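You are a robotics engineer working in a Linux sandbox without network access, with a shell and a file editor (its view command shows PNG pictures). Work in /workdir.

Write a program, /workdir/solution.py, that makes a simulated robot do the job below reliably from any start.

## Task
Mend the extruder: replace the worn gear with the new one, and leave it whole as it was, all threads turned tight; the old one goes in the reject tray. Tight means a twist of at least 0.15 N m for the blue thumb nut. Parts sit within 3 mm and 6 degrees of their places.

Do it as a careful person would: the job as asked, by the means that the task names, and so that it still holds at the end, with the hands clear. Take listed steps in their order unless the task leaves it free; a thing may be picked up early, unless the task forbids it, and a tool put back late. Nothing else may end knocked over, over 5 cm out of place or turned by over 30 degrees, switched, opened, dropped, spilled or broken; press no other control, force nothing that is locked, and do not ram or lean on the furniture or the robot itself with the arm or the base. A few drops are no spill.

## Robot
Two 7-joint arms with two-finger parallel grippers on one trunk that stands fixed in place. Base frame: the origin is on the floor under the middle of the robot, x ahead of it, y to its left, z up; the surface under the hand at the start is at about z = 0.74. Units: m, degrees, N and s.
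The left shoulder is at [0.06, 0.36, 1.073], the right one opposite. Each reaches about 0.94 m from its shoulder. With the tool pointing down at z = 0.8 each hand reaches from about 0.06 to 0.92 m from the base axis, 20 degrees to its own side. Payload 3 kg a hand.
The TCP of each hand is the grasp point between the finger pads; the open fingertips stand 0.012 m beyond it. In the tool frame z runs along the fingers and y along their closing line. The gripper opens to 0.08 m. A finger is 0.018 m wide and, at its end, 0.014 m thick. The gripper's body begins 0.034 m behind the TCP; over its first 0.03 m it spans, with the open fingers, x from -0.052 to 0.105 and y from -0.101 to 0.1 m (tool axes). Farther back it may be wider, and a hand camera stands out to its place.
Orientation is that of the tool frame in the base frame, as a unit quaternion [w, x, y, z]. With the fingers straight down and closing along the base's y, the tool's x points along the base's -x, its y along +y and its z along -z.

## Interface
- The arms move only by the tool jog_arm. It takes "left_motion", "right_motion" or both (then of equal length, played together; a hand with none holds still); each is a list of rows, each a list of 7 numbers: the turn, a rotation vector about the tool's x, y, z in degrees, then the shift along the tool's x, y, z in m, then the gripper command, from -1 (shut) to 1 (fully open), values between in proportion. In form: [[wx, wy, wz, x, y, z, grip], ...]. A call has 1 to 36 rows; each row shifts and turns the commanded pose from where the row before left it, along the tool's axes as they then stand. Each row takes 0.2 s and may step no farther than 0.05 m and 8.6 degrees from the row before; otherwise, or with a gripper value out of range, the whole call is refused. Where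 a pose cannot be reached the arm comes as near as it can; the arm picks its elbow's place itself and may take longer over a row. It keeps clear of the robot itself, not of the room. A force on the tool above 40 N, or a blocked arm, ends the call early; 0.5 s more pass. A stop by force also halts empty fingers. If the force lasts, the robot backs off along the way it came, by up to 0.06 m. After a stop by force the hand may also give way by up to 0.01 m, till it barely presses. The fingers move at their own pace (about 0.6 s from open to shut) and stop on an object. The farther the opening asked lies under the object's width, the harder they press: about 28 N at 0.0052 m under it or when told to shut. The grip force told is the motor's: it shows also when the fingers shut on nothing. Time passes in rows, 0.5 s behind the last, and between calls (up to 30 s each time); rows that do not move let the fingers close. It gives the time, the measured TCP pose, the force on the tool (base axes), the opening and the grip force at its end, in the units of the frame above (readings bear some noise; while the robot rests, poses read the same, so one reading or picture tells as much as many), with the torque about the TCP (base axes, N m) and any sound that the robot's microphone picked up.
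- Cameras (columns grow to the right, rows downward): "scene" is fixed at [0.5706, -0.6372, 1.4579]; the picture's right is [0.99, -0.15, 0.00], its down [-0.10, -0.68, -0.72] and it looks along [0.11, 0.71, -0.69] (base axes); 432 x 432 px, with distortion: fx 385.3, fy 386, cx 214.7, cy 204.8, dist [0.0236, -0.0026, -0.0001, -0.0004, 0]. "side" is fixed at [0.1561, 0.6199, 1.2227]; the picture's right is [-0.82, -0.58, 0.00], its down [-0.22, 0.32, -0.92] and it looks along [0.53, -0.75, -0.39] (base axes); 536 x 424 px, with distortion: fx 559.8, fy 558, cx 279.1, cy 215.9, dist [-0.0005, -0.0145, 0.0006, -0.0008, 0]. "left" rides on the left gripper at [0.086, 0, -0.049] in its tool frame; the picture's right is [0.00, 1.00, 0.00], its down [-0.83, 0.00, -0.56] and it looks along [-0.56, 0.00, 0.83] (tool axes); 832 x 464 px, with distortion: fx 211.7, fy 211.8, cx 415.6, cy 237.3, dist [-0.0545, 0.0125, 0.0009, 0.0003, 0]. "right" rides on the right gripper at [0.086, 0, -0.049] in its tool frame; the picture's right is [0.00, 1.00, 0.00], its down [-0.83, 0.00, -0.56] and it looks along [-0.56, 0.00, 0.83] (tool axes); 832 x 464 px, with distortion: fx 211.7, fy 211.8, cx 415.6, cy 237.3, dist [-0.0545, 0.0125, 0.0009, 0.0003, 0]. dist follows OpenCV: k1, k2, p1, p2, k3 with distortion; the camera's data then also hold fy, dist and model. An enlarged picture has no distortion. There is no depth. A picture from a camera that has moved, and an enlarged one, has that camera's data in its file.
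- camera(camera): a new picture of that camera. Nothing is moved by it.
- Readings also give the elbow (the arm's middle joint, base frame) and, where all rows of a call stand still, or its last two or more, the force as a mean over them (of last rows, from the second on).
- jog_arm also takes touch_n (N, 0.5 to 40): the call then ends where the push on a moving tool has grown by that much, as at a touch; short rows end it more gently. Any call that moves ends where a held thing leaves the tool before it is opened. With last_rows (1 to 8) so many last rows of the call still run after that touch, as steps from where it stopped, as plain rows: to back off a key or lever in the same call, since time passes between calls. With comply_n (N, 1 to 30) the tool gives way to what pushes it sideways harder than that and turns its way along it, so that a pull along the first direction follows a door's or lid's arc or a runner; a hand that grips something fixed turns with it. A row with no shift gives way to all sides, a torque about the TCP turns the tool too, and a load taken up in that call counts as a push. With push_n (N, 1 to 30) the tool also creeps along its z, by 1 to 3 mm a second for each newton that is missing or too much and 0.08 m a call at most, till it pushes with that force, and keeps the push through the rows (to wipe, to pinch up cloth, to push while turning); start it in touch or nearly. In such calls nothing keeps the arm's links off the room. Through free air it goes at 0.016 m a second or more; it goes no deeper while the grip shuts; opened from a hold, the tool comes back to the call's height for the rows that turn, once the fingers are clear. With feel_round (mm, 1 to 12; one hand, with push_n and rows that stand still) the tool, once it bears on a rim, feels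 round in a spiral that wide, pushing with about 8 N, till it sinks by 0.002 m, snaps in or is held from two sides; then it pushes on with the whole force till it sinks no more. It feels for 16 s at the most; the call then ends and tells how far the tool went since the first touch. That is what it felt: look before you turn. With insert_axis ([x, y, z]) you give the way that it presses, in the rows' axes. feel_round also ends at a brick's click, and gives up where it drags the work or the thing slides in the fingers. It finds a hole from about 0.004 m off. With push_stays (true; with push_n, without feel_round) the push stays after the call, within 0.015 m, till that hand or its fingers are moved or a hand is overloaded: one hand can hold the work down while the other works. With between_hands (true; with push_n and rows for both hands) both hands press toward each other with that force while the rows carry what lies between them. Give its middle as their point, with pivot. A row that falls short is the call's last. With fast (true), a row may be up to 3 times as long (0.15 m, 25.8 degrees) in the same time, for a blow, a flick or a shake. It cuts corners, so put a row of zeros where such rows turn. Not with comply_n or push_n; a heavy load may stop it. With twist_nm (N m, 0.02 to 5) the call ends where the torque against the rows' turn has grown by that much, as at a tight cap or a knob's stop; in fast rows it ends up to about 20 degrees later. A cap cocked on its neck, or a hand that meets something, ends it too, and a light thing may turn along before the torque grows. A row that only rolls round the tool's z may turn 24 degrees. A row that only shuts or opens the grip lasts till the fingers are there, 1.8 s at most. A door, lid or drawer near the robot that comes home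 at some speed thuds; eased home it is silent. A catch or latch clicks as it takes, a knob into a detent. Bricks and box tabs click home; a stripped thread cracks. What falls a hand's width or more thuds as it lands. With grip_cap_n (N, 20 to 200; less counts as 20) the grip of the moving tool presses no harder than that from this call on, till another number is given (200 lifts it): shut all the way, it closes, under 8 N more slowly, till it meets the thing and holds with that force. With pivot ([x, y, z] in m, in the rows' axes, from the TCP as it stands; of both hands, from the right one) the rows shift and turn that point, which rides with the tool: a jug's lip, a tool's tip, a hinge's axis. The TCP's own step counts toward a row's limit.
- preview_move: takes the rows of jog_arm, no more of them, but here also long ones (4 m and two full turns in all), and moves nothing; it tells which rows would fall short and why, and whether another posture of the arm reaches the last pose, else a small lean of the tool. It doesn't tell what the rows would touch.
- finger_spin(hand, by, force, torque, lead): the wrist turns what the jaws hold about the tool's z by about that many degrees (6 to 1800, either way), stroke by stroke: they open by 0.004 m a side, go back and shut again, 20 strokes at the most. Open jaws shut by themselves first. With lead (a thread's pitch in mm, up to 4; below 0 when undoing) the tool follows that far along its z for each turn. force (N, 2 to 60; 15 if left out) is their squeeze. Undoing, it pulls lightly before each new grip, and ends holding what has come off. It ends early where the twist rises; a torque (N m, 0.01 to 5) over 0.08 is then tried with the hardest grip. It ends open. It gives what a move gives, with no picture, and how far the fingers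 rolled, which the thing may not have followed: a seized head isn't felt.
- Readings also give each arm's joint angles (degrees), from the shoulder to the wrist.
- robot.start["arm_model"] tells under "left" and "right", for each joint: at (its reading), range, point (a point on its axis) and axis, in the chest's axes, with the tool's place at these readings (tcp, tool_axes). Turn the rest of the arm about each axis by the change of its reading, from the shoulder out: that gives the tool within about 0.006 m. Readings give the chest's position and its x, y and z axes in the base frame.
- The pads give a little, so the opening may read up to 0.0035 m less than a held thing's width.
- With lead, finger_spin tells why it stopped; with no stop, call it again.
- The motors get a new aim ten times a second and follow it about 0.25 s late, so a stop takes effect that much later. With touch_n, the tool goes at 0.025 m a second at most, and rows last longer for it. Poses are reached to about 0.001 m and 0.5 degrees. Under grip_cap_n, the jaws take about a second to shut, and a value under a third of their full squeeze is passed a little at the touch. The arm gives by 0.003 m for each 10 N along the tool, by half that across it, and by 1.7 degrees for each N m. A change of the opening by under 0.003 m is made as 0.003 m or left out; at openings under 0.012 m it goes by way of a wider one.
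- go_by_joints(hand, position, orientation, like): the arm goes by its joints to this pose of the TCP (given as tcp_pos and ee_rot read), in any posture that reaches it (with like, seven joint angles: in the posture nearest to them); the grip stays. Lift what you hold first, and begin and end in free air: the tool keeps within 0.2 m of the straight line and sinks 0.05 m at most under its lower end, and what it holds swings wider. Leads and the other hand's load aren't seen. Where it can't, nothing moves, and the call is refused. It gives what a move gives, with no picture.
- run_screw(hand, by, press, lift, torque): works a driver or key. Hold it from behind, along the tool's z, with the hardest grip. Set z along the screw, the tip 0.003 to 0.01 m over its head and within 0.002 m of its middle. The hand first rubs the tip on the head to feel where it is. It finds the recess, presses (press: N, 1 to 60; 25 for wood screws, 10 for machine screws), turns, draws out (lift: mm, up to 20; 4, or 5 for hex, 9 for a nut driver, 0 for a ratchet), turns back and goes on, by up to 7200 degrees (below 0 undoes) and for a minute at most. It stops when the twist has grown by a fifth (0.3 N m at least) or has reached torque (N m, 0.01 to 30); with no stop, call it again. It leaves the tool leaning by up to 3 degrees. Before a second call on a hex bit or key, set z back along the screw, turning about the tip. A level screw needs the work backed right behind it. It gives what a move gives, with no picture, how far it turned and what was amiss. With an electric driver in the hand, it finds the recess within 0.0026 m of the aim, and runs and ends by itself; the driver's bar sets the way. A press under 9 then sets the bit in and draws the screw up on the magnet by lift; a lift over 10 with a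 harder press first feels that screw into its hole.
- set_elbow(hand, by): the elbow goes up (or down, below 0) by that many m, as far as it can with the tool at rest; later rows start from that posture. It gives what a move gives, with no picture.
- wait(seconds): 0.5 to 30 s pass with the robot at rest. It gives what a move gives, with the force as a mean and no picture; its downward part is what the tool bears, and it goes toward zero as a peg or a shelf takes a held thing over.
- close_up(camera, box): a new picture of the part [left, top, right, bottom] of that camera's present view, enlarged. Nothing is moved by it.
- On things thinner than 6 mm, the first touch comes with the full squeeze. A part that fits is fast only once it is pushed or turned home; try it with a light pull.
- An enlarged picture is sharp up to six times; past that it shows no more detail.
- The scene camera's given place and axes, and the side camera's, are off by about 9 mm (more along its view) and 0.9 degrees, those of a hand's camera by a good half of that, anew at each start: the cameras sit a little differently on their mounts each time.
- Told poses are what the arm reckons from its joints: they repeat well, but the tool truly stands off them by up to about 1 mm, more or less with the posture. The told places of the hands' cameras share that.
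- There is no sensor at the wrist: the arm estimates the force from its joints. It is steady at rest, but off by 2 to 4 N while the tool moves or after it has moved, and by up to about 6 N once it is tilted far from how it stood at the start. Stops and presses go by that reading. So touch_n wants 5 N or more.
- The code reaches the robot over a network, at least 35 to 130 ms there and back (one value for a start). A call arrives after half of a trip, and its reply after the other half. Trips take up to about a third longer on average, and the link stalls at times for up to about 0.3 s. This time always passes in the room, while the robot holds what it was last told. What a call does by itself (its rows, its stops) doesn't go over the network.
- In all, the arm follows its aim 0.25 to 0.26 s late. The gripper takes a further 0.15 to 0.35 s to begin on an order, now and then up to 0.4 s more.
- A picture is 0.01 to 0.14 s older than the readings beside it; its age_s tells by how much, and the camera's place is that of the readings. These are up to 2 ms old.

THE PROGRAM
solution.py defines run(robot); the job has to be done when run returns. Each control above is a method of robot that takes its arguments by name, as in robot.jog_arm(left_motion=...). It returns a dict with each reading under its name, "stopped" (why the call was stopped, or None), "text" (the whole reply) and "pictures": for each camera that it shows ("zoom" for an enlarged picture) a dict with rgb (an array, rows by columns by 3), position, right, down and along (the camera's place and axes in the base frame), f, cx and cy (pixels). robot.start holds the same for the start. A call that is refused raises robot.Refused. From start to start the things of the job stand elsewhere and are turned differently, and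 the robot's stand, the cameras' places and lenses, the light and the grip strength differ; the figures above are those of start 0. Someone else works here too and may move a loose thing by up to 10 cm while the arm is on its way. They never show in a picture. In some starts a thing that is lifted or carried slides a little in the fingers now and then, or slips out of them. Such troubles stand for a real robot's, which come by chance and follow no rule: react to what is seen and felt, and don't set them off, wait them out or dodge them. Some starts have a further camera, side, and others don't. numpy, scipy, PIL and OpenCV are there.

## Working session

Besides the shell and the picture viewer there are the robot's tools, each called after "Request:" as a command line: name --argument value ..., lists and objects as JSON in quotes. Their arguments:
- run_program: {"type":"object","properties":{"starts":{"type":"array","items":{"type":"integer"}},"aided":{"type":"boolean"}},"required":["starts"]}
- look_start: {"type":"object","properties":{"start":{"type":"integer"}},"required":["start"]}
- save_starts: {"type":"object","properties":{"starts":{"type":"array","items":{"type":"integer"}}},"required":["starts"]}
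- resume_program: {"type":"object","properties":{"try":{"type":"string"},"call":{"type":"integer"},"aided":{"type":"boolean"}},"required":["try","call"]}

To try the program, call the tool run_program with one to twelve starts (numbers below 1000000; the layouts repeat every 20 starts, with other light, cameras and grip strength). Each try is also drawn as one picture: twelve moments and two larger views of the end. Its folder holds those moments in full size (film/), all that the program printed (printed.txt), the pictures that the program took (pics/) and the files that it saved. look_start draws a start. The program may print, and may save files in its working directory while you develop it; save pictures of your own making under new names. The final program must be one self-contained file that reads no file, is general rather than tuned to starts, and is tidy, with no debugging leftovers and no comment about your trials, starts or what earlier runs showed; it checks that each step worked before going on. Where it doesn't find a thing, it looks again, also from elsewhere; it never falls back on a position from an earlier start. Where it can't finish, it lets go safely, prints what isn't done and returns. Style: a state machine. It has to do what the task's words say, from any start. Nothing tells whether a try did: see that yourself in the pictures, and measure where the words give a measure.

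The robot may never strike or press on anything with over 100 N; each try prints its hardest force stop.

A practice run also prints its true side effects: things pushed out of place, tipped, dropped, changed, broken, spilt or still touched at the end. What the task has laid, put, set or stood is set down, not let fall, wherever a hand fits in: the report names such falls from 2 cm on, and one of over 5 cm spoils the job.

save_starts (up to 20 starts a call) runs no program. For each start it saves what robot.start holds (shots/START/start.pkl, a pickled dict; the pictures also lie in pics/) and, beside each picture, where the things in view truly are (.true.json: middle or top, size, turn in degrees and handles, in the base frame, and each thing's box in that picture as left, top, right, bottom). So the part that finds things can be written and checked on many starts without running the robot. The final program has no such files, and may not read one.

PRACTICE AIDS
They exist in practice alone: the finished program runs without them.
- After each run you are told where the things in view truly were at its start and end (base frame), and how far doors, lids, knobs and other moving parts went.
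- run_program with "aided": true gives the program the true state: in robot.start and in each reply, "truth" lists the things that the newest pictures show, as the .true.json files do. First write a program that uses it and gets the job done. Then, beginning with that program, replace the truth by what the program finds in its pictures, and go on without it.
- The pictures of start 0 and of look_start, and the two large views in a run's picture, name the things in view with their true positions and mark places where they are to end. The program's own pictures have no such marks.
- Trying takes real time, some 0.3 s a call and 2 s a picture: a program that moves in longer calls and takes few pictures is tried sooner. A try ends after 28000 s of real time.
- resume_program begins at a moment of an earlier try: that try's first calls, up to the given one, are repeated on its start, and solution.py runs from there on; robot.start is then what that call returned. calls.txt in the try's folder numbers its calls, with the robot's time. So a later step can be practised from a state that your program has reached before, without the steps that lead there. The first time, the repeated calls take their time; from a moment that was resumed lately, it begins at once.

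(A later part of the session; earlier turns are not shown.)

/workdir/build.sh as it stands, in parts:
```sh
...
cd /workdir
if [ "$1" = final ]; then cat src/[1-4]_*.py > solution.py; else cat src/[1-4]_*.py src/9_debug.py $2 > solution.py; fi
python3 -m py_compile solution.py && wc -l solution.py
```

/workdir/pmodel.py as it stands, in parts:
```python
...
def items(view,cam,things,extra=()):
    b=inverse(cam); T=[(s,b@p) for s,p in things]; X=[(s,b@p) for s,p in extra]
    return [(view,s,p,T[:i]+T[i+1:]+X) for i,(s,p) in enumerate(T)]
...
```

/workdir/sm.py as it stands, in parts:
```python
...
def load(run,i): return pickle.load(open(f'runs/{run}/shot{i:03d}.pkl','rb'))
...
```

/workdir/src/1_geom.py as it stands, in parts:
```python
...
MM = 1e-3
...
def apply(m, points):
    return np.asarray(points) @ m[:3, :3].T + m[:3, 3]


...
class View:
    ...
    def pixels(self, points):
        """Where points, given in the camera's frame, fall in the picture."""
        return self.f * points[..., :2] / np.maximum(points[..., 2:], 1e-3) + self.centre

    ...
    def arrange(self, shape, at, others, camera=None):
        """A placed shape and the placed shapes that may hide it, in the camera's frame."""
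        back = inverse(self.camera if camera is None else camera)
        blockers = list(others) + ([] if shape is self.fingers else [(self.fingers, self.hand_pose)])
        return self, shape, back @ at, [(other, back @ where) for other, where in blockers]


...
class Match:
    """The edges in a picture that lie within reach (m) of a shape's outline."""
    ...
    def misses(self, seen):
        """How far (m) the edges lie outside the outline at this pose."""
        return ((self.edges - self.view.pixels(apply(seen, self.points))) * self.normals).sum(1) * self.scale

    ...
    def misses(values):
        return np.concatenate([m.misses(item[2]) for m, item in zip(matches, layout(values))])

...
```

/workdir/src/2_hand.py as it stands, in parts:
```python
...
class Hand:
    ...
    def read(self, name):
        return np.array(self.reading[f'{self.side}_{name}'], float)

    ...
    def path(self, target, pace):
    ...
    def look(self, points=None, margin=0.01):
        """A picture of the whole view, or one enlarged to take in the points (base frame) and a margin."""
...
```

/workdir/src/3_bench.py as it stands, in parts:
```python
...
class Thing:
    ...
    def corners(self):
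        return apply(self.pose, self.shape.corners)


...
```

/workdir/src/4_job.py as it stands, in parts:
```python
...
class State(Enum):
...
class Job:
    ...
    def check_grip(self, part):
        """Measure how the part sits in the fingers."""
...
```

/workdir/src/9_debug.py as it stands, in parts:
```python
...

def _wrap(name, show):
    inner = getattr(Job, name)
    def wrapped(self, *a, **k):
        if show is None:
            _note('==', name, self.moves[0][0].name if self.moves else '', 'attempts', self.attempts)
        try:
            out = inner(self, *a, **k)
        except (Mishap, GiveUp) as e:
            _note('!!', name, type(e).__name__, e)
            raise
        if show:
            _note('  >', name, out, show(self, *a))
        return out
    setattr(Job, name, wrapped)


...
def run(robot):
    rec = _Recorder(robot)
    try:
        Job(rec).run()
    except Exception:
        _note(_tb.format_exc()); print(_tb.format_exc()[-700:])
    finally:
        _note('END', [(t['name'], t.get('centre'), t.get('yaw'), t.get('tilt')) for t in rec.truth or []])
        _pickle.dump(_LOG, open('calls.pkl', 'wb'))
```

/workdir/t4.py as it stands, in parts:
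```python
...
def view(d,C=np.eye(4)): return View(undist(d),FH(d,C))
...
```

```bash
cd /workdir && python3 - <<'E'
import re
s=open('src/9_debug.py').read()
s=s.replace('''def _wrap(name, show):
    inner = getattr(Job, name)
    def wrapped(self, *a, **k):
''','''_SNAPS = []


def _things(j):
    b = j.bench
    return [b.extruder, b.tray, b.board] + b.parts


def _snap(j):
    T = _things(j); H = [j.left, j.right]; A = T + H
    ix = lambda o: None if o is None else [i for i, a in enumerate(A) if a is o][0]
    plain = lambda o: {k: v for k, v in vars(o).items() if k not in ('shape', 'carrier', 'robot', 'load', 'reading', 'cells', 'bare', 'cluttered') and isinstance(v, (np.ndarray, int, float, bool, str, tuple, np.floating, np.bool_))}
    import copy
    return copy.deepcopy(dict(things=[(ix(t.carrier), plain(t)) for t in T],
                hands=[(ix(h.load), {k: v for k, v in h.reading.items() if k not in ('pictures', 'truth', 'arm_model')}, plain(h)) for h in H],
                hand=ix(j.hand), moves=[(ix(p), g.name) for p, g in j.moves], job=plain(j), bench=plain(j.bench),
                bare=np.packbits(j.bench.bare), cluttered=np.packbits(j.bench.cluttered)))


def _restore(j, s):
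    T = _things(j); H = [j.left, j.right]; A = T + H
    ob = lambda i: None if i is None else A[i]
    for t, (c, d) in zip(T, s['things']):
        t.carrier = ob(c); t.local = d['local'].copy(); t.known = d['known']
        for k, v in d.items():
            if k not in ('width', 'height', 'hold', 'pin_top', 'seat', 'period', 'round', 'clear_opening', 'entry', 'local'): setattr(t, k, v)
    for h, (l, r, d) in zip(H, s['hands']):
        h.load, h.reading = ob(l), r
        for k, v in d.items():
            if k not in ('yaws', 'home_yaw'): setattr(h, k, v.copy() if isinstance(v, np.ndarray) else v)
    j.hand = ob(s['hand']); j.moves = [(ob(p), State[g]) for p, g in s['moves']]
    vars(j).update(s['job']); vars(j.bench).update(s['bench'])
    n = j.bench.bare.size
    j.bench.bare = np.unpackbits(s['bare'])[:n].reshape(j.bench.bare.shape).astype(bool)
    j.bench.cluttered = np.unpackbits(s['cluttered'])[:n].reshape(j.bench.bare.shape).astype(bool)


def _wrap(name, show):
    inner = getattr(Job, name)
    def wrapped(self, *a, **k):
        T = _things(self)
        _SNAPS.append((self.robot.n, name, [[i for i, t in enumerate(T) if t is x][0] for x in a if isinstance(x, Thing)], _snap(self)))
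''')
s=s.replace("_pickle.dump(_LOG, open('calls.pkl', 'wb'))","_pickle.dump(_LOG, open('calls.pkl', 'wb')); _pickle.dump(_SNAPS, open('snaps.pkl', 'wb'))")
open('src/9_debug.py','w').write(s)
E
cat > rp.py <<'E'
# offline replay helpers: load(run) ; job_at(run, n, name)
import os,sys,pickle,glob,time
os.makedirs('/tmp/rp',exist_ok=True); os.chdir('/tmp/rp')
exec(''.join(open(f).read() for f in sorted(glob.glob('/workdir/src/[1-49]_*.py'))))
os.chdir('/workdir')
from PIL import Image, ImageDraw
np.set_printoptions(precision=2,suppress=True,linewidth=200)
_C={}
def rdir(run): return glob.glob(f'/workdir/runs/*{run}')[-1] if not os.path.isdir(f'/workdir/runs/{run}') else f'/workdir/runs/{run}'
def calls(run):
    if run not in _C: _C.clear(); _C[run]=pickle.load(open(rdir(run)+'/calls.pkl','rb'))
    return _C[run]
def snaps(run): return pickle.load(open(rdir(run)+'/snaps.pkl','rb'))
def dec(r):
    r=dict(r); r['pictures']={k:{kk:(cv2.imdecode(vv,1) if kk=='rgb' else vv) for kk,vv in v.items()} for k,v in r['pictures'].items()}; return r
class Diverged(BaseException): pass
class Fake:
    Refused=ValueError
    def __init__(s,run,n=0):
        s.L=calls(run); s.n=n; s.start=dec(s.L[0][2]); s.truth=None
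        for c in s.L[:n+1]: s.truth=c[2].get('truth',s.truth)
    def __getattr__(s,name):
        def call(**k):
            s.n+=1
            if s.n>=len(s.L) or s.L[s.n][0]!=name: raise Diverged(f'{s.n} {name}')
            r=dec(s.L[s.n][2]); s.truth=r.get('truth',s.truth); return r
        return call
def job_at(run,snap):
    j=Job(Fake(run,snap[0])); _restore(j,snap[3]); return j,[_things(j)[i] for i in snap[2]]
def find(run,n,name=None):
    c=[s for s in snaps(run) if s[0]<=n and (name is None or s[1]==name)]; return c[-1]
def overlay(view,items,zoom=1,flip=True):
    img=(255*(view.rgb/255)**0.8).astype(np.uint8)
    if zoom!=1: img=cv2.resize(img,None,fx=zoom,fy=zoom,interpolation=cv2.INTER_CUBIC)
    for it in items:
        _,shape,seen,bl=view.arrange(*it)
        m=Match(view,shape,seen,bl,0.001)
        px=view.pixels(apply(seen,m.points))
        ok=(abs(m.misses(seen))<0.5*MM+0.7*m.scale)&(m.clarity>0.5)
        for p,o in zip(px,ok):
            cv2.circle(img,tuple(np.round(((p+0.5)*zoom-0.5)*16).astype(int)),24,(0,255,0) if o else (255,0,255),-1,cv2.LINE_AA,4)
    return img[::-1,::-1] if flip else img
def sheet(ims,out='/workdir/my/a.png',cols=2,tags=None,width=None):
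    if width: ims=[cv2.resize(np.ascontiguousarray(i),None,fx=width/i.shape[1],fy=width/i.shape[1],interpolation=cv2.INTER_AREA) for i in ims]
    w=max(i.shape[1] for i in ims);h=max(i.shape[0] for i in ims)
    W=Image.new('RGB',(w*cols,h*((len(ims)+cols-1)//cols)))
    for k,i in enumerate(ims):
        W.paste(Image.fromarray(np.ascontiguousarray(i)),(k%cols*w,k//cols*h))
        if tags: ImageDraw.Draw(W).text((k%cols*w+3,k//cols*h+3),str(tags[k]),fill=(255,255,0))
    W.save(out)
def pic(run,n):
    return list(dec(calls(run)[n][2])['pictures'].values())[0]['rgb'][::-1,::-1]
E
cat > u1.py <<'E'
from rp import *
import rp
j=Job(Fake('012_start1'))
try: j.run()
except Diverged as e: print('div',e)
pickle.dump(rp._SNAPS,open(rdir('012_start1')+'/snaps.pkl','wb')); print(len(rp._SNAPS))
E
time python3 u1.py
```

```text
Not done: the cover is not in its place. Still to do: mend that.
89
real	0m16.348s
user	0m16.141s
sys	0m0.340s
```

```bash
cd /workdir && cat > u2.py <<'E'
from rp import *
run='012_start1'
s=find(run,101,'check_grip'); j,(p,)=job_at(run,s); h=j.hand
print(s[0],p.local[:3,3]*1e3, p.hold)
v=h.look(p.corners(),0.008)
a=overlay(v,[(p.shape,p.pose,[])])
j,(p,)=job_at(run,s); j.check_grip(p)
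b=overlay(v,[(p.shape,p.pose,[])])
sheet([a,b],width=700)
E
python3 u2.py
```

```text
101 [-0.81  0.   -8.43] 0.0075
```

View /workdir/my/a.png

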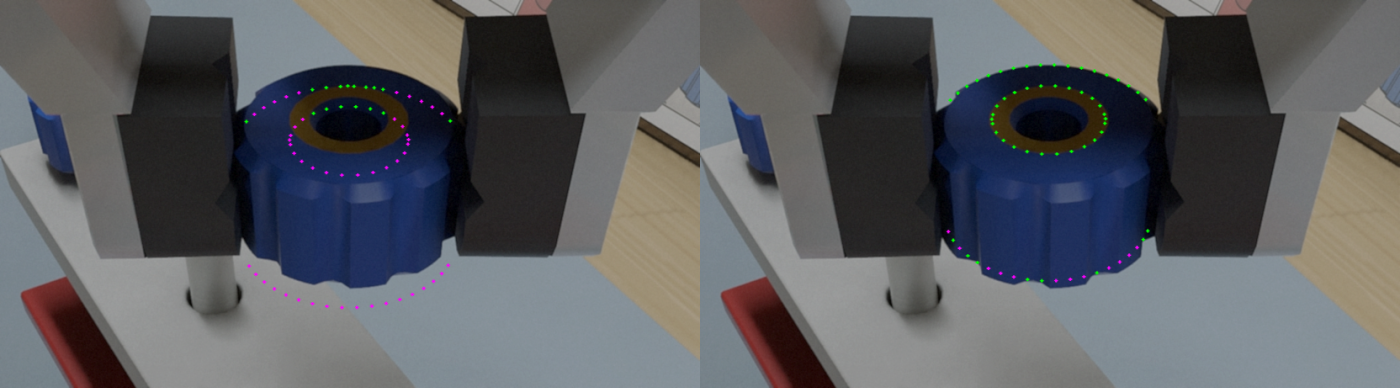

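```bash
cd /workdir && grep "> check_grip" runs/012_start1/log.txt | cut -c18-200; grep -n "screw_on" runs/012_start1/log.txt | grep -v regrip | cut -c1-170 | sed -e 's/_run_code\///' | tail -40
```

```text
ne feed wheel err [0.6 0.3 1. ] yaw -74.8/-90.0 tilt 0.4/0 at [0.585, 0.05, 0.88] local [-0.6  0.  -0.4] [0.  0.2 0. ]
ne thumb nut err [ 2.7  4.2 -2.3] yaw 60.0/33.0 tilt 2.3/0 at [0.584, 0.005, 0.88] local [ 5.4 -0.  -2.3] [-0.  -2.2 -0. ]
ne thumb nut err [0.2 0.7 0.7] yaw 59.3/28.0 tilt 0.3/0 at [0.585, 0.094, 0.88] local [ 0.3 -0.  -0.3] [-0.  -0.1  0. ]
ne cover err [ 0.   0.6 -0.3] yaw -91.0/-91.0 tilt 0.2/0 at [0.584, 0.05, 0.879] local [-0.4  0.  -0.2] [ 0.2 -0.2  0.2]
ne bearing err [0.4 0.3 0.3] yaw -90.6/-92.0 tilt 0.4/0 at [0.584, 0.05, 0.877] local [ 0.4  0.  -1.1] [ 0.1  0.1 -0. ]
ne worn gear err [-0.2  1.2 -0. ] yaw 88.9/-92.0 tilt 0.6/0 at [0.583, 0.051, 0.876] local [ 0.4  0.1 -0.2] [ 0.  -0.5 -0. ]
ne new gear err [-0.   0.9 -0.3] yaw -91.0/104.0 tilt 2.1/1 at [0.584, 0.051, 0.877] local [-0.2  0.   0.4] [-0.  -1.7 -0. ]
ne bearing err [ 0.  -0.1 -0.1] yaw -90.9/-92.0 tilt 0.2/0 at [0.584, 0.052, 0.878] local [-0.4  0.   0.1] [-0.   0.2 -0. ]
ne cover err [-0.1  0.5  0.3] yaw -90.7/-91.0 tilt 0.3/0 at [0.524, 0.051, 0.88] local [-0.1  0.   0.5] [-0.1 -0.1  0.1]
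ne thumb nut err [ 0.3 -0.2  0.5] yaw -91.5/-122.0 tilt 0.1/2 at [0.584, 0.097, 0.88] local [-0.3 -0.1  0.5] [ 0.3 -0.3 -0. ]
ne thumb nut err [-0.2 -0.3  0.6] yaw -91.6/-118.0 tilt 0.7/2 at [0.587, 0.009, 0.88] local [ 0.1 -0.1  0.6] [ 0.3 -0.6 -0. ]
ne feed wheel err [ 0.3 -0.3  0.2] yaw -80.2/-95.0 tilt 0.2/0 at [0.588, 0.051, 0.882] local [ 0.4  0.  -0.2] [ 0.  -0.2 -0. ]
517:#367 554s fit/screw_on/feel l [585.4  97.  853.3] y-90.9 j7 -58.6 F [0.3, 0.3, -1.9] Mz 0.08 op 0.0231  the row's line, as far along as the tool got
518:#368 556s fit/screw_on l [585.5  98.8 853.3] y58.7 j7 78.1 F [3.0, -1.0, -1.1] Mz -0.11 op 0.0231 
519:#369 558s fit/screw_on l [583.2  97.8 852.3] y178.4 j7 -140.4 F [-1.7, -1.3, -0.7] Mz 0.23 op 0.0231 
520:#370 560s screw_on/comes_up/shift l [584.   97.9 852.6] y178.7 j7 -140.3 F [0.7, -4.0, -10.3] Mz 0.21 op 0.0231 
521:#371 561s screw_on/comes_up/shift l [584.6  98.4 852.4] y178.7 j7 -140.4 F [0.1, -1.4, -1.7] Mz 0.33 op 0.0231 
527:#377 571s fit/screw_on l [586.2  98.7 851.5] y178.9 j7 -140.2 F [3.9, 3.5, -2.3] Mz 0.15 op 0.0229 
533:#383 583s fit/screw_on l [585.2  98.7 850.9] y178.9 j7 -139.3 F [2.2, 1.6, -0.1] Mz 0.18 op 0.0227 
539:#389 592s fit/screw_on l [585.8  98.8 850. ] y179.3 j7 -138.7 F [4.4, 3.8, -0.5] Mz 0.14 op 0.0227 
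545:#395 603s fit/screw_on l [586.1  99.  849.7] y179.1 j7 -138.8 F [1.7, 1.8, 1.0] Mz 0.24 op 0.0227 
551:#401 613s fit/screw_on l [586.4  98.8 849.1] y179.2 j7 -138.9 F [3.4, 2.2, 0.6] Mz 0.35 op 0.0227 
557:#407 622s fit/screw_on l [586.2  99.  848.1] y179.4 j7 -139.2 F [3.1, 2.7, -1.8] Mz 0.07 op 0.0227 
563:#413 633s fit/screw_on l [586.1  99.7 847.7] y179.4 j7 -138.5 F [0.0, 5.4, -1.7] Mz 0.2 op 0.0227 
569:#419 641s fit/screw_on l [585.8  99.4 847.5] y11.5 j7 36.2 F [-0.5, 2.1, -0.5] Mz 0.29 op 0.0229 d; the commanded pose is now the measured one
570:#420 642s fit/screw_on l [585.4  99.9 847.5] y5.7 j7 30.9 F [-0.5, 0.4, 2.4] Mz 0.4 op 0.0227 
571:#421 643s fit/screw_on l [584.9 100.3 847.5] y0.2 j7 25.9 F [-1.0, 2.9, 0.7] Mz 0.41 op 0.0227 
572:#422 644s fit/screw_on l [585.2 100.8 847.5] y-6.0 j7 20.4 F [-2.3, 2.0, -1.2] Mz 0.51 op 0.0227 
573:#423 645s fit/screw_on l [585.7 101.2 847.4] y-11.4 j7 15.4 F [-0.9, 4.5, 0.0] Mz 0.51 op 0.0227 
610:#446 679s fit/screw_on/feel l [587.3   8.2 853.2] y-91.9 j7 -51.3 F [1.0, -2.9, 0.1] Mz 0.27 op 0.0231  the row's line, as far along as the tool got
611:#447 681s fit/screw_on l [589.2   6.4 854.5] y57.6 j7 84.5 F [8.3, -7.4, -2.8] Mz -0.3 op 0.0229 
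612:#448 683s fit/screw_on l [586.3   5.4 852.5] y178.5 j7 -131.3 F [1.1, -7.1, -0.7] Mz 0.25 op 0.0227 
613:#449 685s screw_on/comes_up/shift l [586.3   6.5 853.9] y178.4 j7 -131.7 F [1.0, -6.6, -4.0] Mz 0.21 op 0.0227 
614:#450 686s screw_on/comes_up/shift l [585.7   5.5 852.3] y178.4 j7 -131.3 F [1.7, -7.6, 0.1] Mz 0.2 op 0.0224 
619:#455 696s fit/screw_on l [584.5   5.1 851.7] y178.1 j7 -131.3 F [-1.9, -7.6, -1.4] Mz 0.13 op 0.0227 
625:#461 706s fit/screw_on l [583.    3.9 851.9] y177.8 j7 -131.3 F [-4.4, -8.9, -0.3] Mz 0.18 op 0.0227 
629:#465 715s fit/screw_on l [583.9   5.8 851.4] y177.6 j7 -130.9 F [-5.1, -5.9, -0.1] Mz 0.17 op 0.0227 
635:#471 726s fit/screw_on l [584.8   4.9 850.1] y177.9 j7 -130.5 F [-1.9, -9.8, 1.3] Mz 0.26 op 0.0227 
641:#477 736s fit/screw_on l [584.2   4.9 849.6] y177.9 j7 -130.2 F [-2.0, -11.5, -0.6] Mz 0.27 op 0.0227 
647:#483 747s fit/screw_on l [584.2   4.8 849.1] y178.1 j7 -130.2 F [-1.2, -8.0, 0.4] Mz 0.14 op 0.0227 
653:#489 757s fit/screw_on l [584.4   6.  848.8] y177.9 j7 -130.4 F [-3.8, -6.1, -0.7] Mz -0.06 op 0.0227 
659:#495 767s fit/screw_on l [584.2   5.1 847.5] y-72.3 j7 -30.6 F [4.8, -2.9, -0.4] Mz 0.27 op 0.0227 d; the commanded pose is now the measured one
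660:#496 768s fit/screw_on l [584.2   5.  847.5] y-77.7 j7 -35.2 F [4.6, 0.0, -0.7] Mz 0.5 op 0.0229 
661:#497 769s fit/screw_on l [583.1   4.1 847.6] y-83.9 j7 -40.9 F [2.0, 1.2, -0.5] Mz 0.25 op 0.0231 
662:#498 770s fit/screw_on l [583.    3.7 847.7] y-90.0 j7 -46.5 F [0.5, -0.9, -0.5] Mz 0.55 op 0.0231 
663:#499 771s fit/screw_on l [582.9   4.1 847.7] y-96.2 j7 -51.9 F [-1.0, -1.9, 0.4] Mz 0.23 op 0.0227 
```

```bash
cd /workdir && grep -l "spin" runs/*/calls.txt; grep -h -i "spin\|rolled\|twist" runs/00*/printed.txt | cut -c1-420 | head -20; grep -h spin runs/*/calls.txt | cut -c1-200 | head -20
```

```text
runs/004_start0/calls.txt
runs/005_start0/calls.txt
runs/006_start0/calls.txt
runs/007_start0/calls.txt
runs/008_start0/calls.txt
spin t 105.1 [0.6847 0.0468 0.8513] [90.  -0.6 -0.5] F [-0.9, 0.6, -0.9] M [-0.15, -0.01, -0.07] op 0.0364 0.1 stop None ['left_mean force: [-0.74, 0.51, -0.89]', 'right_mean force: [-1.34, 0.03, -0.07]', 'fingers rolled: -900.0', 'strokes: 6']
fingers rolled: -900.0
start t 105.1 [0.6847 0.0468 0.8513] [90.  -0.6 -0.5] F [-0.9, 0.6, -0.9] M [-0.15, -0.01, -0.07] op 0.0364 0.0 stop None ['left_mean force: [-0.74, 0.51, -0.89]', 'right_mean force: [-1.34, 0.03, -0.07]', 'fingers rolled: -900.0', 'strokes: 6']
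spin t 178.9 [0.6848 0.0466 0.8544] [90.  -1.1 -0.4] F [0.3, -0.5, -1.3] M [-0.05, 0.06, 0.07] op 0.0374 0.0 stop None ['left_mean force: [0.33, -0.45, -1.31]', 'right_mean force: [-0.42, -1.05, 0.89]', 'fingers rolled: -900.0', 'strokes: 6']
spin t 196.4 [0.6845 0.047  0.86  ] [89.8 -1.1 -0.5] F [-1.2, 1.0, -3.6] M [-0.12, -0.06, -0.15] op 0.0233 18.1 stop it has come off its thread and is still held ['fingers rolled: -180.0', 'strokes: 2', 'stopped: it has come off its thread and is still held']
spin t 271.0 [0.6847 0.0472 0.8472] [-59.6   0.1   0.1] F [0.2, 1.2, -1.7] M [-0.21, -0.05, 0.01] op 0.037 0.2 stop the twist at the wrist rose to the torque asked for ['fingers rolled: 188.0', 'strokes: 3']
the twist at the wrist rose to the torque asked for [('blue', [0.685, 0.047, 0.841], -45.0), ('extr', [0.685, 0.001, 0.799], -90.0)]
spin t 280.6 [0.6838 0.0476 0.8474] [-149.9   -0.1    0. ] F [-0.9, 2.6, -2.8] M [-0.28, -0.04, 0.0] op 0.0359 0.0 stop  ['fingers rolled: 90.0', 'strokes: 2']
33 105.1 s finger_spin
33 105.1 s finger_spin
34 178.9 s finger_spin
36 196.4 s finger_spin
33 105.1 s finger_spin
34 178.9 s finger_spin
36 196.4 s finger_spin
33 105.1 s finger_spin
34 178.9 s finger_spin
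36 196.4 s finger_spin
33 105.1 s finger_spin
34 178.9 s finger_spin
36 196.4 s finger_spin
68 271.0 s finger_spin
70 280.6 s finger_spin
```

```bash
cd /workdir && sed -n 505,530p runs/012_start1/log.txt | cut -c1-190| sed -e 's/_run_code\///'; echo ...; sed -n 574,622p runs/012_start1/log.txt | cut -c1-190| sed -e 's/_run_code\///'
```

```text
#361 547s pick_up/lift/feel l [525.9 201.7 888.2] y-89.4 j7 -68.5 F [0.2, -1.8, 0.7] Mz 0.02 op 0.0231 
== fit thumb nut attempts 0
#362 549s fit/travel/go l [584.5  96.4 887.5] y-91.5 j7 -59.9 F [1.0, -0.5, -0.4] Mz 0.3 op 0.0231 
#363 fit/find_extruder/look close_up [347, 174, 485, 349]
     sup [0.65]
  > find_extruder None extruder err [0.3 0.7 0.2] yaw -91.0/-91.0 tilt 0.0/0 at [0.584, 0.051, 0.799]
#364 fit/check_grip/look close_up [344, 279, 482, 361]
     sup [0.99]
     sup [0.93]
  > check_grip None thumb nut err [ 0.3 -0.2  0.5] yaw -91.5/-122.0 tilt 0.1/2 at [0.584, 0.097, 0.88] local [-0.3 -0.1  0.5] [ 0.3 -0.3 -0. ]
#365 550s fit/travel/go l [585.9  96.8 888.8] y-90.9 j7 -59.5 F [1.2, -0.3, -1.5] Mz 0.18 op 0.0231 
#366 552s fit/approach/feel l [585.1  97.4 856.6] y-90.9 j7 -58.6 F [0.2, 0.6, -0.7] Mz 0.18 op 0.0231 
#367 554s fit/screw_on/feel l [585.4  97.  853.3] y-90.9 j7 -58.6 F [0.3, 0.3, -1.9] Mz 0.08 op 0.0231  the row's line, as far along as the tool got
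#368 556s fit/screw_on l [585.5  98.8 853.3] y58.7 j7 78.1 F [3.0, -1.0, -1.1] Mz -0.11 op 0.0231 
#369 558s fit/screw_on l [583.2  97.8 852.3] y178.4 j7 -140.4 F [-1.7, -1.3, -0.7] Mz 0.23 op 0.0231 
#370 560s screw_on/comes_up/shift l [584.   97.9 852.6] y178.7 j7 -140.3 F [0.7, -4.0, -10.3] Mz 0.21 op 0.0231 
#371 561s screw_on/comes_up/shift l [584.6  98.4 852.4] y178.7 j7 -140.4 F [0.1, -1.4, -1.7] Mz 0.33 op 0.0231 
#372 564s fit/screw_on/regrip_nut l [584.8  98.2 851.6] y59.3 j7 78.2 F [-1.5, -0.3, -1.7] Mz 0.28 op 0.035 
#373 565s regrip_nut/reach/go l [584.9  97.9 853.3] y59.0 j7 78.6 F [-1.2, -1.4, -1.0] Mz 0.11 op 0.035 
#374 566s regrip_nut/reach/go l [585.   98.1 853.3] y58.5 j7 77.5 F [-1.1, -2.4, -1.3] Mz 0.33 op 0.035 
#375 567s regrip_nut/reach/go l [585.3  98.  852.2] y59.1 j7 78.0 F [-2.0, -1.4, -0.7] Mz 0.28 op 0.035 
#376 568s screw_on/regrip_nut/grip l [585.   97.2 852.4] y59.1 j7 78.0 F [-2.0, -4.0, -0.9] Mz 0.21 op 0.0231 
#377 571s fit/screw_on l [586.2  98.7 851.5] y178.9 j7 -140.2 F [3.9, 3.5, -2.3] Mz 0.15 op 0.0229 
#378 574s fit/screw_on/regrip_nut l [585.7  97.2 851.6] y59.9 j7 79.3 F [1.3, -0.8, -1.6] Mz -0.07 op 0.035 
#379 575s regrip_nut/reach/go l [585.1  98.  851.5] y58.4 j7 78.5 F [1.0, 0.7, -1.2] Mz 0.25 op 0.035 
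#380 576s regrip_nut/reach/go l [584.8  97.4 852.6] y58.9 j7 78.5 F [0.6, 0.9, -0.9] Mz 0.13 op 0.035 
...
#424 646s fit/let_go/grip l [585.8 101.2 847.5] y-11.5 j7 15.3 F [0.0, -1.2, -0.8] Mz 0.15 op 0.0376 
#425 648s travel/rise/go l [584.7  99.4 888.3] y-12.5 j7 14.5 F [-1.1, -0.3, -1.8] Mz 0.09 op 0.0376 
#426 651s fit/travel/go l [584.9  51.9 903.8] y-90.8 j7 -54.5 F [0.6, -0.2, -1.3] Mz 0.17 op 0.0376 
#427 fit/find_extruder/look close_up [344, 120, 483, 302]
     sup [0.99]
  > find_extruder None extruder err [0.2 0.5 0.1] yaw -91.9/-92.0 tilt 0.0/0 at [0.588, 0.054, 0.799]
#428 fit/see_on_pin/look close_up [351, 147, 490, 225]
     sup [0.94]
     sup [0.94]
  > see_on_pin True thumb nut err [-0.1  0.6  0.4] yaw -91.9/97.0 tilt 0.1/0 at [0.59, 0.1, 0.841] seat [-0.1  0.2  0.3]
== pick_up thumb nut attempts 0
#429 653s pick_up/travel/go l [586.5 175.6 887.2] y-89.7 j7 -66.5 F [-0.9, -1.7, -0.8] Mz 0.17 op 0.0376 
#430 657s pick_up/approach/feel l [586.9 175.1 807.7] y-89.8 j7 -63.0 F [-0.9, -0.3, 0.6] Mz 0.35 op 0.0376 
#431 pick_up/see_loose/look close_up [343, 207, 482, 313]
     sup [0.98]
  > see_loose True thumb nut err [ 0.7 -0.2  0.1] yaw -89.7/-117.0 tilt 0.0/0 at [0.586, 0.175, 0.755]
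#432 659s close_on/approach/feel l [587.  174.8 782.5] y-89.8 j7 -62.9 F [0.3, -0.9, -0.2] Mz 0.25 op 0.0376 
#433 660s close_on/approach/feel l [586.8 174.2 762.7] y-89.8 j7 -61.6 F [0.4, -1.6, 0.4] Mz 0.07 op 0.0376 
#434 661s close_on/reach/go l [586.3 175.1 761.9] y-89.7 j7 -61.6 F [0.7, -1.6, 0.8] Mz 0.08 op 0.0376 
#435 662s close_on/reach/go l [586.1 174.9 762.9] y-89.7 j7 -62.3 F [0.3, -1.3, 1.0] Mz 0.08 op 0.0376 
#436 663s close_on/reach/go l [587.2 175.  762.7] y-89.7 j7 -61.7 F [-0.3, -0.9, 0.7] Mz 0.11 op 0.0376 
#437 664s pick_up/close_on/grip l [587.3 175.  762.6] y-89.7 j7 -61.7 F [0.3, -1.2, 0.6] Mz 0.17 op 0.0231 
#438 670s pick_up/lift/feel l [587.4 174.1 887.6] y-89.8 j7 -65.5 F [-0.5, -2.4, -1.0] Mz 0.24 op 0.0231 
== fit thumb nut attempts 0
#439 672s fit/travel/go l [586.9   8.8 887.5] y-91.6 j7 -51.2 F [-0.1, 0.6, 0.0] Mz 0.19 op 0.0231 
#440 fit/find_extruder/look close_up [340, 48, 488, 276]
     sup [0.69]
  > find_extruder None extruder err [0.4 0.6 0.2] yaw -91.9/-92.0 tilt 0.0/0 at [0.588, 0.054, 0.799]
#441 fit/check_grip/look close_up [344, 280, 482, 362]
     sup [0.99]
     sup [0.92]
  > check_grip None thumb nut err [-0.2 -0.3  0.6] yaw -91.6/-118.0 tilt 0.7/2 at [0.587, 0.009, 0.88] local [ 0.1 -0.1  0.6] [ 0.3 -0.6 -0. ]
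#442 674s fit/travel/go l [587.1   8.9 888.7] y-91.9 j7 -51.3 F [-0.2, 0.3, 0.6] Mz 0.2 op 0.0231 
#443 676s fit/approach/feel l [587.5   9.2 856.4] y-91.9 j7 -50.5 F [0.1, -2.0, -0.5] Mz 0.35 op 0.0231 
#444 676s fit/reach/go l [586.9   8.3 856.9] y-91.9 j7 -50.4 F [1.1, -1.1, -0.4] Mz 0.36 op 0.0231 
#445 677s fit/reach/go l [586.9   8.4 856.8] y-91.9 j7 -50.4 F [1.1, -1.1, -0.4] Mz 0.36 op 0.0231 
#446 679s fit/screw_on/feel l [587.3   8.2 853.2] y-91.9 j7 -51.3 F [1.0, -2.9, 0.1] Mz 0.27 op 0.0231  the row's line, as far along as the tool got
#447 681s fit/screw_on l [589.2   6.4 854.5] y57.6 j7 84.5 F [8.3, -7.4, -2.8] Mz -0.3 op 0.0229 
#448 683s fit/screw_on l [586.3   5.4 852.5] y178.5 j7 -131.3 F [1.1, -7.1, -0.7] Mz 0.25 op 0.0227 
#449 685s screw_on/comes_up/shift l [586.3   6.5 853.9] y178.4 j7 -131.7 F [1.0, -6.6, -4.0] Mz 0.21 op 0.0227 
#450 686s screw_on/comes_up/shift l [585.7   5.5 852.3] y178.4 j7 -131.3 F [1.7, -7.6, 0.1] Mz 0.2 op 0.0224 
#451 689s fit/screw_on/regrip_nut l [587.4   8.6 852.1] y58.8 j7 85.9 F [0.5, -0.8, -0.2] Mz 0.21 op 0.0354 
#452 690s regrip_nut/reach/go l [586.7   8.9 853.3] y57.4 j7 85.3 F [1.6, -2.2, 0.4] Mz 0.17 op 0.0354 
#453 691s regrip_nut/reach/go l [586.8   9.  853.2] y57.9 j7 85.2 F [0.5, -2.2, 0.7] Mz 0.03 op 0.0354 
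#454 692s screw_on/regrip_nut/grip l [585.5   8.7 852.1] y58.3 j7 85.6 F [-4.9, -1.9, 0.1] Mz 0.06 op 0.0229 
#455 696s fit/screw_on l [584.5   5.1 851.7] y178.1 j7 -131.3 F [-1.9, -7.6, -1.4] Mz 0.13 op 0.0227 
#456 700s fit/screw_on/regrip_nut l [587.    8.9 851.7] y58.5 j7 86.2 F [0.6, 0.2, -0.7] Mz 0.1 op 0.0345 
#457 701s regrip_nut/reach/go l [587.1   8.5 853. ] y58.0 j7 85.8 F [0.4, -1.0, -1.4] Mz 0.1 op 0.0345 
#458 702s regrip_nut/reach/go l [587.    8.2 851.6] y58.0 j7 85.7 F [0.1, -0.9, -1.2] Mz 0.19 op 0.0345 
```

```bash
cd /workdir && cat ex3.py | cut -c1-220; cut -c1-200 runs/008_start0/printed.txt | tail -32
```

```text
import json
RL=rz(-90)@DOWN
RR=rz(90)@DOWN
LOG=[]
def roll_rows(L,deg,lead=0,step=24):
    n=int(np.ceil(abs(deg)/step))
    return [[0,0,deg/n,0,0,lead*deg/360/n,L.grip]]*n
def tr(r,name,near=None):
    c=[t for t in r['truth'] if t['name']==name]
    if near is not None: c.sort(key=lambda t:np.linalg.norm(np.array(t['centre'])[:2]-near[:2]))
    return np.array(c[0]['centre']) if c else None
def zoom(L,p,half,tag):
    R=L.R; cam=L.p+R@np.array([0.086,0,-0.049]); d=R.T@(np.array(p)-cam)
    z=d@[-0.56,0,0.83]; u=415.6+211.7*d[1]/z; v=237.3+211.7*(d@[-0.83,0,-0.56])/z
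    h=211.7*half/z; w=h*1.79
    box=[int(max(0,u-w)),int(max(0,v-h)),int(min(832,u+w)),int(min(464,v+h))]
    r=L.r.close_up(camera=L.h,box=box); keep(L,r,'zoom',tag); return r
def wide(L,tag):
    r=L.r.camera(camera=L.h); keep(L,r,L.h,tag); return r
def keep(L,r,key,tag):
    L.last={**L.last,**r}
    d=dict(r['pictures'][key]); d.update(tag=tag,hand=L.h,tcp=L.p,R=L.R,opening=L.last[L.h+'_opening'],truth=r.get('truth'))
    LOG.append(d); pickle.dump(d,open('shot%03d.pkl'%len(LOG),'wb'))
def fine(L,p,R,step=0.04):
    L.move(p,R,step,settle=0)
    for i in range(2):
        if np.linalg.norm(L.p-p)<0.0004: break
        L.move(p,R,settle=0)
def grip(L,w):
    L.grip=gv(w); L.jog(L.still(1))
def setdown(L,xy,h,w,name,R=RL,z0=0.748):
    L.move([*xy,0.885],R,settle=0); L.log('over '+name)
    L.move([*xy,z0+h+0.004],R,settle=0)
    L.dz(0.008,4,0,touch_n=5); L.log('set '+name)
    grip(L,w+0.012)
    L.dz(-0.04,1,0); r=zoom(L,[*xy,0.755],0.03 if name!='extruder cover' else 0.07,'parked '+name); truth(r,[name])
    L.move([*xy,0.885],R,settle=0)
def pick(L,name,xy,h,w):
    L.grip=gv(w+0.016)
    L.move([*xy,0.885],RL,settle=0)
    L.move([*xy,0.80],RL,settle=0)
    r=zoom(L,[*xy,0.755],0.03 if name!='extruder cover' else 0.07,'pick '+name)
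    p=tr(r,name,np.array(xy))
    fine(L,np.array([p[0],p[1],0.748+h]),RL,0.02)
    grip(L,0); L.log('picked '+name)
    L.move([*p[:2],0.885],RL,settle=0); L.log('lifted'); truth(L.last,[name])

class Lost(Exception): pass
_jog=Arm.jog
def jog(s,rows,**k):
    r=_jog(s,rows,**k)
    if r['stopped'] and 'as much as was asked' not in r['stopped'] and 'torque grew' not in r['stopped']:
        print('!!! STOP',r['time_s'],r['stopped']); s.log('!!!')
        if 'left' in r['stopped'].split(':')[-1] or 'leave' in r['stopped'] or 'slip' in r['stopped']: raise Lost(s)
    return r
Arm.jog=jog
def rel(L,name):
    p=tr(L.last,name,L.p); t=[t for t in L.last['truth'] if t['name']==name and np.allclose(t['centre'],p)][0]
    print('   inhand',name,(p-L.p)*1000,t['yaw'],t['tilt']); return p-L.p
def put(L,name,target,h,ztop,z,w,rng,mag):
    r=zoom(L,target*[1,1,0]+[0,0,0.84],0.065,'before '+name); d=rel(L,name)
    a=rng.uniform(0,6.28); off=mag*np.array([np.cos(a),np.sin(a),0])
    fine(L,target*[1,1,0]-d*[1,1,0]+off+[0,0,ztop+h+0.003],RL); print('   offset',off*1000); L.log('above '+name)
    d=L.p[2]-z+0.004
    L.dz(d,max(1,int(d/0.004)),0,touch_n=8); L.log('insert'); truth(L.last,[name,'body'])
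    if L.p[2]>z+0.003:
        L.jog(L.still(4),push_n=10,feel_round=4); L.log('FEEL'); truth(L.last,[name,'body'])
        d=L.p[2]-z+0.004
        L.dz(d,max(1,int(d/0.004)),0,touch_n=8); L.log('insert2'); truth(L.last,[name,'body'])
def station(L,c):
    L.move(c+[0,0,0.90],RL,0.03,settle=1); r=zoom(L,c+[0,0,0.83],0.065,'station')
    return tr(r,'extruder body')*[1,1,0]
def run(robot):
    try: job(robot)
    except Lost as e:
        L=e.args[0]; robot.wait(seconds=2); L.grip=1; L.move(L.p*[1,1,0]+[0,0,0.97],L.R); r=wide(L,'lost'); truth(r)
        robot.camera(camera='scene')
def job(robot):
    rng=np.random.default_rng(int(robot.start['left_tcp_pos'][0]*1e4))
    mag=rng.choice([0.001,0.0015,0.002,0.0025,0.003]); print('MAG',mag)
    L=Arm(robot,'left'); Rr=Arm(robot,'right')
    r=Rr.move([0.45,-0.40,1.10],DOWN,settle=0); L.last=r
    L.move([0.62,0.12,1.02],DOWN,settle=0)
    r=wide(L,'survey')
    c=tr(r,'extruder body')*[1,1,0]; tray=tr(r,'reject tray'); ng=tr(r,'new gear')
    for yaw,off in ((30,[0,0,0.90]),(-90,[0.04,0.03,0.95]),(-210,[0,0,0.90]),(-90,[0,0,0.90])):
        L.move(c+off,rz(yaw)@DOWN,settle=1)
        r=zoom(L,c+[0,0,0.83],0.065,'cal')
        c=tr(r,'extruder body')*[1,1,0]
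    ng=tr(wide(L,'wide'),'new gear') if tr(L.last,'new gear') is not None else ng
    taken=[(ng[:2],0.01,0.01),(c[:2]+[-0.075,0.24],0.005,0.005)]
    spots={}
    for name,hx,hy in (('extruder cover',0.018,0.058),('feed wheel',0.015,0.015),('n0',0.012,0.012),('n1',0.012,0.012),('ball bearing',0.011,0.011)):
        cand=[c[:2]+[x,y] for y in np.arange(0.13,0.36-hy,0.01) for x in np.arange(-0.11,0.071,0.01)]
        cand=[p for p in cand if p[1]-hy>c[1]+0.10 and all(abs(p[0]-q[0])>hx+qx+0.035 or abs(p[1]-q[1])>hy+qy+0.02 for q,qx,qy in taken)]
        spots[name]=cand[0]; taken.append((cand[0],hx,hy))
    wy=rng.choice([0,15]); RW=rz(-90+wy)@DOWN; print('wheel yaw',wy)
    L.grip=gv(0.046); fine(L,c+[0,0,0.854],RW,0.02); grip(L,0); L.log('wheel')
    L.dz(-0.016,8,0); L.log('pulled'); L.move(c+[0,0,0.885],RL,settle=0); zoom(L,L.p-[0,0,0.02],0.04,'held wheel'); rel(L,'feed wheel')
    setdown(L,spots['feed wheel'],0.013,0.030,'feed wheel')
    for k,s in enumerate((1,-1)):
        L.grip=gv(0.034)
        c=station(L,c)
        n=c+[0,0.046*s,0]
        L.move(n+[0,0,0.87],RL,settle=0); L.jog(roll_rows(L,120))
        fine(L,n+[0,0,0.8478],rz(-210)@DOWN,0.02)
        for i in range(9):
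            L.grip=-1; rows=L.still(1)+roll_rows(L,-288,0.0008)
            if i<4:
                L.grip=gv(0.034); rows+=L.still(1)+roll_rows(L,288); L.jog(rows)
            else:
                L.jog(rows); z=L.p[2]; L.dz(-0.003,2,0); L.log('pull %d'%i)
                if L.p[2]-z>0.0015: break
                L.jog([[0,0,0,0,0,0.003,-1]]+[[0,0,0,0,0,0,gv(0.034)]]+[[0,0,24,0,0,0,gv(0.034)]]*12)
        L.move(n+[0,0,0.885],L.R,settle=0); L.jog(roll_rows(L,168)); L.move(n+[0,0,0.885],RL,settle=0)
        r=zoom(L,L.p-[0,0,0.02],0.04,'held nut'); rel(L,'blue thumb nut')
        setdown(L,spots['n%d'%k],0.0138,0.024,'blue thumb nut')
    for name,z,w,h in (('extruder cover',0.839,0.036,0.013),('ball bearing',0.831,0.022,0.013)):
        L.grip=gv(w+0.014)
        c=station(L,c)
        fine(L,c+[0,0,z],RL,0.02); grip(L,0); L.log(name)
        L.move(c+[0,0,0.885],RL,0.01,settle=0); r=zoom(L,L.p-[0,0,0.02],0.04 if w<0.03 else 0.07,'held '+name); rel(L,name)
        setdown(L,spots[name],h,w,name)
    c=station(L,c)
    L.move(c+[0,0.24,0.95],RL,settle=0); wide(L,'all parked'); L.move(c+[0,0.32,0.95],RL,settle=0)
    Rr.last=L.last; Rr.grip=gv(0.032)
    Rr.move(c+[0,0,0.90],RR,settle=1); r=zoom(Rr,c+[0,0,0.83],0.065,'station')
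    fine(Rr,c+[0,0,0.8225],RR,0.02); grip(Rr,0); Rr.log('worn')
    Rr.move(c+[0,0,0.885],RR,0.01,settle=0); r=zoom(Rr,Rr.p-[0,0,0.02],0.04,'held worn'); rel(Rr,'worn gear')
    Rr.move([tray[0],tray[1],0.885],RR,settle=0); tray=tr(wide(Rr,'tray'),'reject tray')
    setdown(Rr,tray[:2],0.0205,0.018,'worn gear',RR,0.752)
    Rr.move([0.45,-0.40,1.10],RR,settle=0); L.last=Rr.last
    c=station(L,c)
    for name,xy,z,w,h in (('new gear',ng[:2],0.8225,0.018,0.0205),('ball bearing',spots['ball bearing'],0.831,0.022,0.013),('extruder cover',spots['extruder cover'],0.839,0.036,0.013)):
        pick(L,name,xy,h,w)
        if 'cover' in name: L.move(c+[-0.06,0,0.89],RL,settle=0); zoom(L,c+[-0.02,0,0.84],0.075,'aside')
        L.move(c+[0,0,0.885],RL,settle=0)
        put(L,name,c,h,0.851,z,w,rng,mag)
        grip(L,w+0.012); c=station(L,c); truth(L.last,[name,'body'])
    for k,s in enumerate((1,-1)):
        pick(L,'blue thumb nut',spots['n%d'%k],0.0138,0.024)
        n=c+[0,0.046*s,0]
        L.move(n+[0,0,0.875],RL,settle=0)
        put(L,'blue thumb nut',n,0.0138,0.842,0.8525,0.024,rng,mag)
        L.jog(roll_rows(L,120,0.001)); L.log('first')
        L.grip=gv(0.034); L.jog(L.still(1)+roll_rows(L,-288)); tot=120
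        for i in range(8):
            L.grip=-1; L.jog(L.still(1)); r=L.jog(roll_rows(L,288,0.001),twist_nm=0.35); L.log('roll'); truth(r,['nut'])
            if r['stopped']: break
            L.grip=gv(0.034); L.jog(L.still(1)+roll_rows(L,-288))
        for i in range(4): L.jog(roll_rows(L,6,0,3)); L.log('more'); truth(L.last,['nut'])
        grip(L,0.034); L.log('open'); L.dz(-0.03,1,0)
        y=Rot.from_matrix(L.R@DOWN.T).as_euler('zyx',degrees=True)[0]; y=y-360 if y>100 else y
        L.jog(roll_rows(L,y+90))
        c=station(L,c)
    pick(L,'feed wheel',spots['feed wheel'],0.013,0.03)
    L.move(c+[0,0,0.885],RL,settle=0)
    put(L,'feed wheel',c,0.013,0.851,0.854,0.03,rng,mag)
    for i in range(6): L.dz(0.002,1,0); L.log('press'); truth(L.last,['wheel'])
    for i in range(8):
        L.dz(-0.002,1,0); L.log('relax'); truth(L.last,['wheel'])
        if L.last['left_wrist_force'][2]<-4: break
    grip(L,0.045); station(L,c); truth(L.last)
do t 296.1 [0.6838 0.0474 0.8468] [-133.5    0.1   -0. ] F [-1.2, 0.7, -1.0] M [-0.31, -0.31, 0.11] op 0.0227 28.0 stop  []
[('blue', [0.685, 0.048, 0.841], -31.0), ('extr', [0.685, 0.002, 0.799], -90.0)]
do t 296.8 [0.6838 0.0474 0.8468] [-135.6    0.1   -0. ] F [-2.0, 3.1, -1.4] M [-0.47, -0.2, 0.13] op 0.0227 27.8 stop  []
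[('blue', [0.685, 0.048, 0.841], -33.0), ('extr', [0.685, 0.002, 0.799], -90.0)]
do t 297.6 [0.6838 0.0475 0.8469] [-137.7    0.1   -0. ] F [-0.7, 2.0, -1.4] M [-0.33, -0.18, 0.19] op 0.0227 27.7 stop  []
[('blue', [0.685, 0.048, 0.841], -35.0), ('extr', [0.685, 0.002, 0.799], -90.0)]
do t 298.4 [0.6838 0.0475 0.8469] [-139.8    0.1   -0.1] F [1.3, 0.2, -1.0] M [-0.26, -0.06, 0.22] op 0.0227 28.0 stop  []
[('blue', [0.685, 0.048, 0.841], -36.0), ('extr', [0.685, 0.002, 0.799], -90.0)]
do t 299.2 [0.6838 0.0475 0.8469] [-141.5   -0.    -0.1] F [-1.0, 0.6, -2.0] M [-0.24, 0.01, 0.3] op 0.0227 28.2 stop  []
[('blue', [0.685, 0.048, 0.841], -38.0), ('extr', [0.685, 0.002, 0.799], -90.0)]
do t 300.0 [0.6838 0.0475 0.8469] [-143.4    0.1   -0. ] F [0.0, 0.9, -1.8] M [-0.42, -0.16, 0.28] op 0.0227 27.9 stop  []
[('blue', [0.685, 0.048, 0.841], -39.0), ('extr', [0.685, 0.002, 0.799], -90.0)]
do t 300.8 [0.6838 0.0476 0.847 ] [-145.2    0.2   -0.2] F [0.4, 0.4, -1.7] M [-0.2, -0.04, 0.29] op 0.0227 27.9 stop  []
[('blue', [0.685, 0.048, 0.841], -41.0), ('extr', [0.685, 0.002, 0.799], -90.0)]
do t 301.5 [0.6839 0.0476 0.847 ] [-147.5    0.2   -0.1] F [0.6, 0.9, -0.9] M [0.05, 0.16, 0.17] op 0.0227 27.9 stop  []
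[('blue', [0.685, 0.048, 0.841], -42.0), ('extr', [0.685, 0.002, 0.799], -90.0)]
do t 302.3 [0.6839 0.0476 0.847 ] [-149.3    0.2   -0.2] F [-0.7, -0.5, -0.7] M [-0.03, -0.15, 0.25] op 0.0227 27.7 stop  []
[('blue', [0.685, 0.048, 0.841], -44.0), ('extr', [0.685, 0.002, 0.799], -90.0)]
do t 303.1 [0.6839 0.0477 0.847 ] [-151.4    0.2   -0.2] F [0.6, -1.0, -0.6] M [-0.19, -0.09, 0.24] op 0.0227 27.9 stop  []
[('blue', [0.685, 0.048, 0.841], -45.0), ('extr', [0.685, 0.002, 0.799], -90.0)]
do t 304.0 [0.6839 0.0477 0.8471] [-153.4    0.2   -0.1] F [0.3, 0.7, -1.4] M [-0.08, 0.21, 0.35] op 0.0227 27.4 stop  []
[('blue', [0.685, 0.048, 0.841], -47.0), ('extr', [0.685, 0.002, 0.799], -90.0)]
do t 304.9 [0.6839 0.0477 0.8471] [-155.     0.2    0.1] F [0.2, 0.1, -0.8] M [-0.24, -0.04, 0.33] op 0.0227 28.4 stop  []
[('blue', [0.685, 0.048, 0.841], -48.0), ('extr', [0.685, 0.002, 0.799], -90.0)]
do t 305.6 [0.6839 0.0477 0.8471] [-157.     0.2    0.1] F [0.2, -1.0, -0.3] M [-0.06, -0.18, 0.33] op 0.0227 27.8 stop  []
[('blue', [0.685, 0.048, 0.841], -50.0), ('extr', [0.685, 0.002, 0.799], -90.0)]
do t 306.4 [0.6838 0.0477 0.847 ] [-159.3    0.2   -0. ] F [-0.3, -0.4, -0.2] M [-0.11, -0.14, 0.29] op 0.0227 27.7 stop  []
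[('blue', [0.685, 0.048, 0.841], -51.0), ('extr', [0.685, 0.002, 0.799], -90.0)]
do t 307.2 [0.6838 0.0478 0.847 ] [-161.     0.2    0.1] F [-0.3, -1.2, -0.3] M [-0.06, -0.21, 0.25] op 0.0227 27.8 stop  []
[('blue', [0.685, 0.048, 0.841], -53.0), ('extr', [0.685, 0.002, 0.799], -90.0)]
[('blue', [0.685, 0.048, 0.841], -53.0), ('extr', [0.685, 0.002, 0.799], -90.0)]
open t 309.3 [0.6838 0.0478 0.8469] [-161.7    0.2    0.1] F [-1.3, 1.5, -0.9] M [-0.12, -0.13, 0.02] op 0.0337 0.1 stop  []
```

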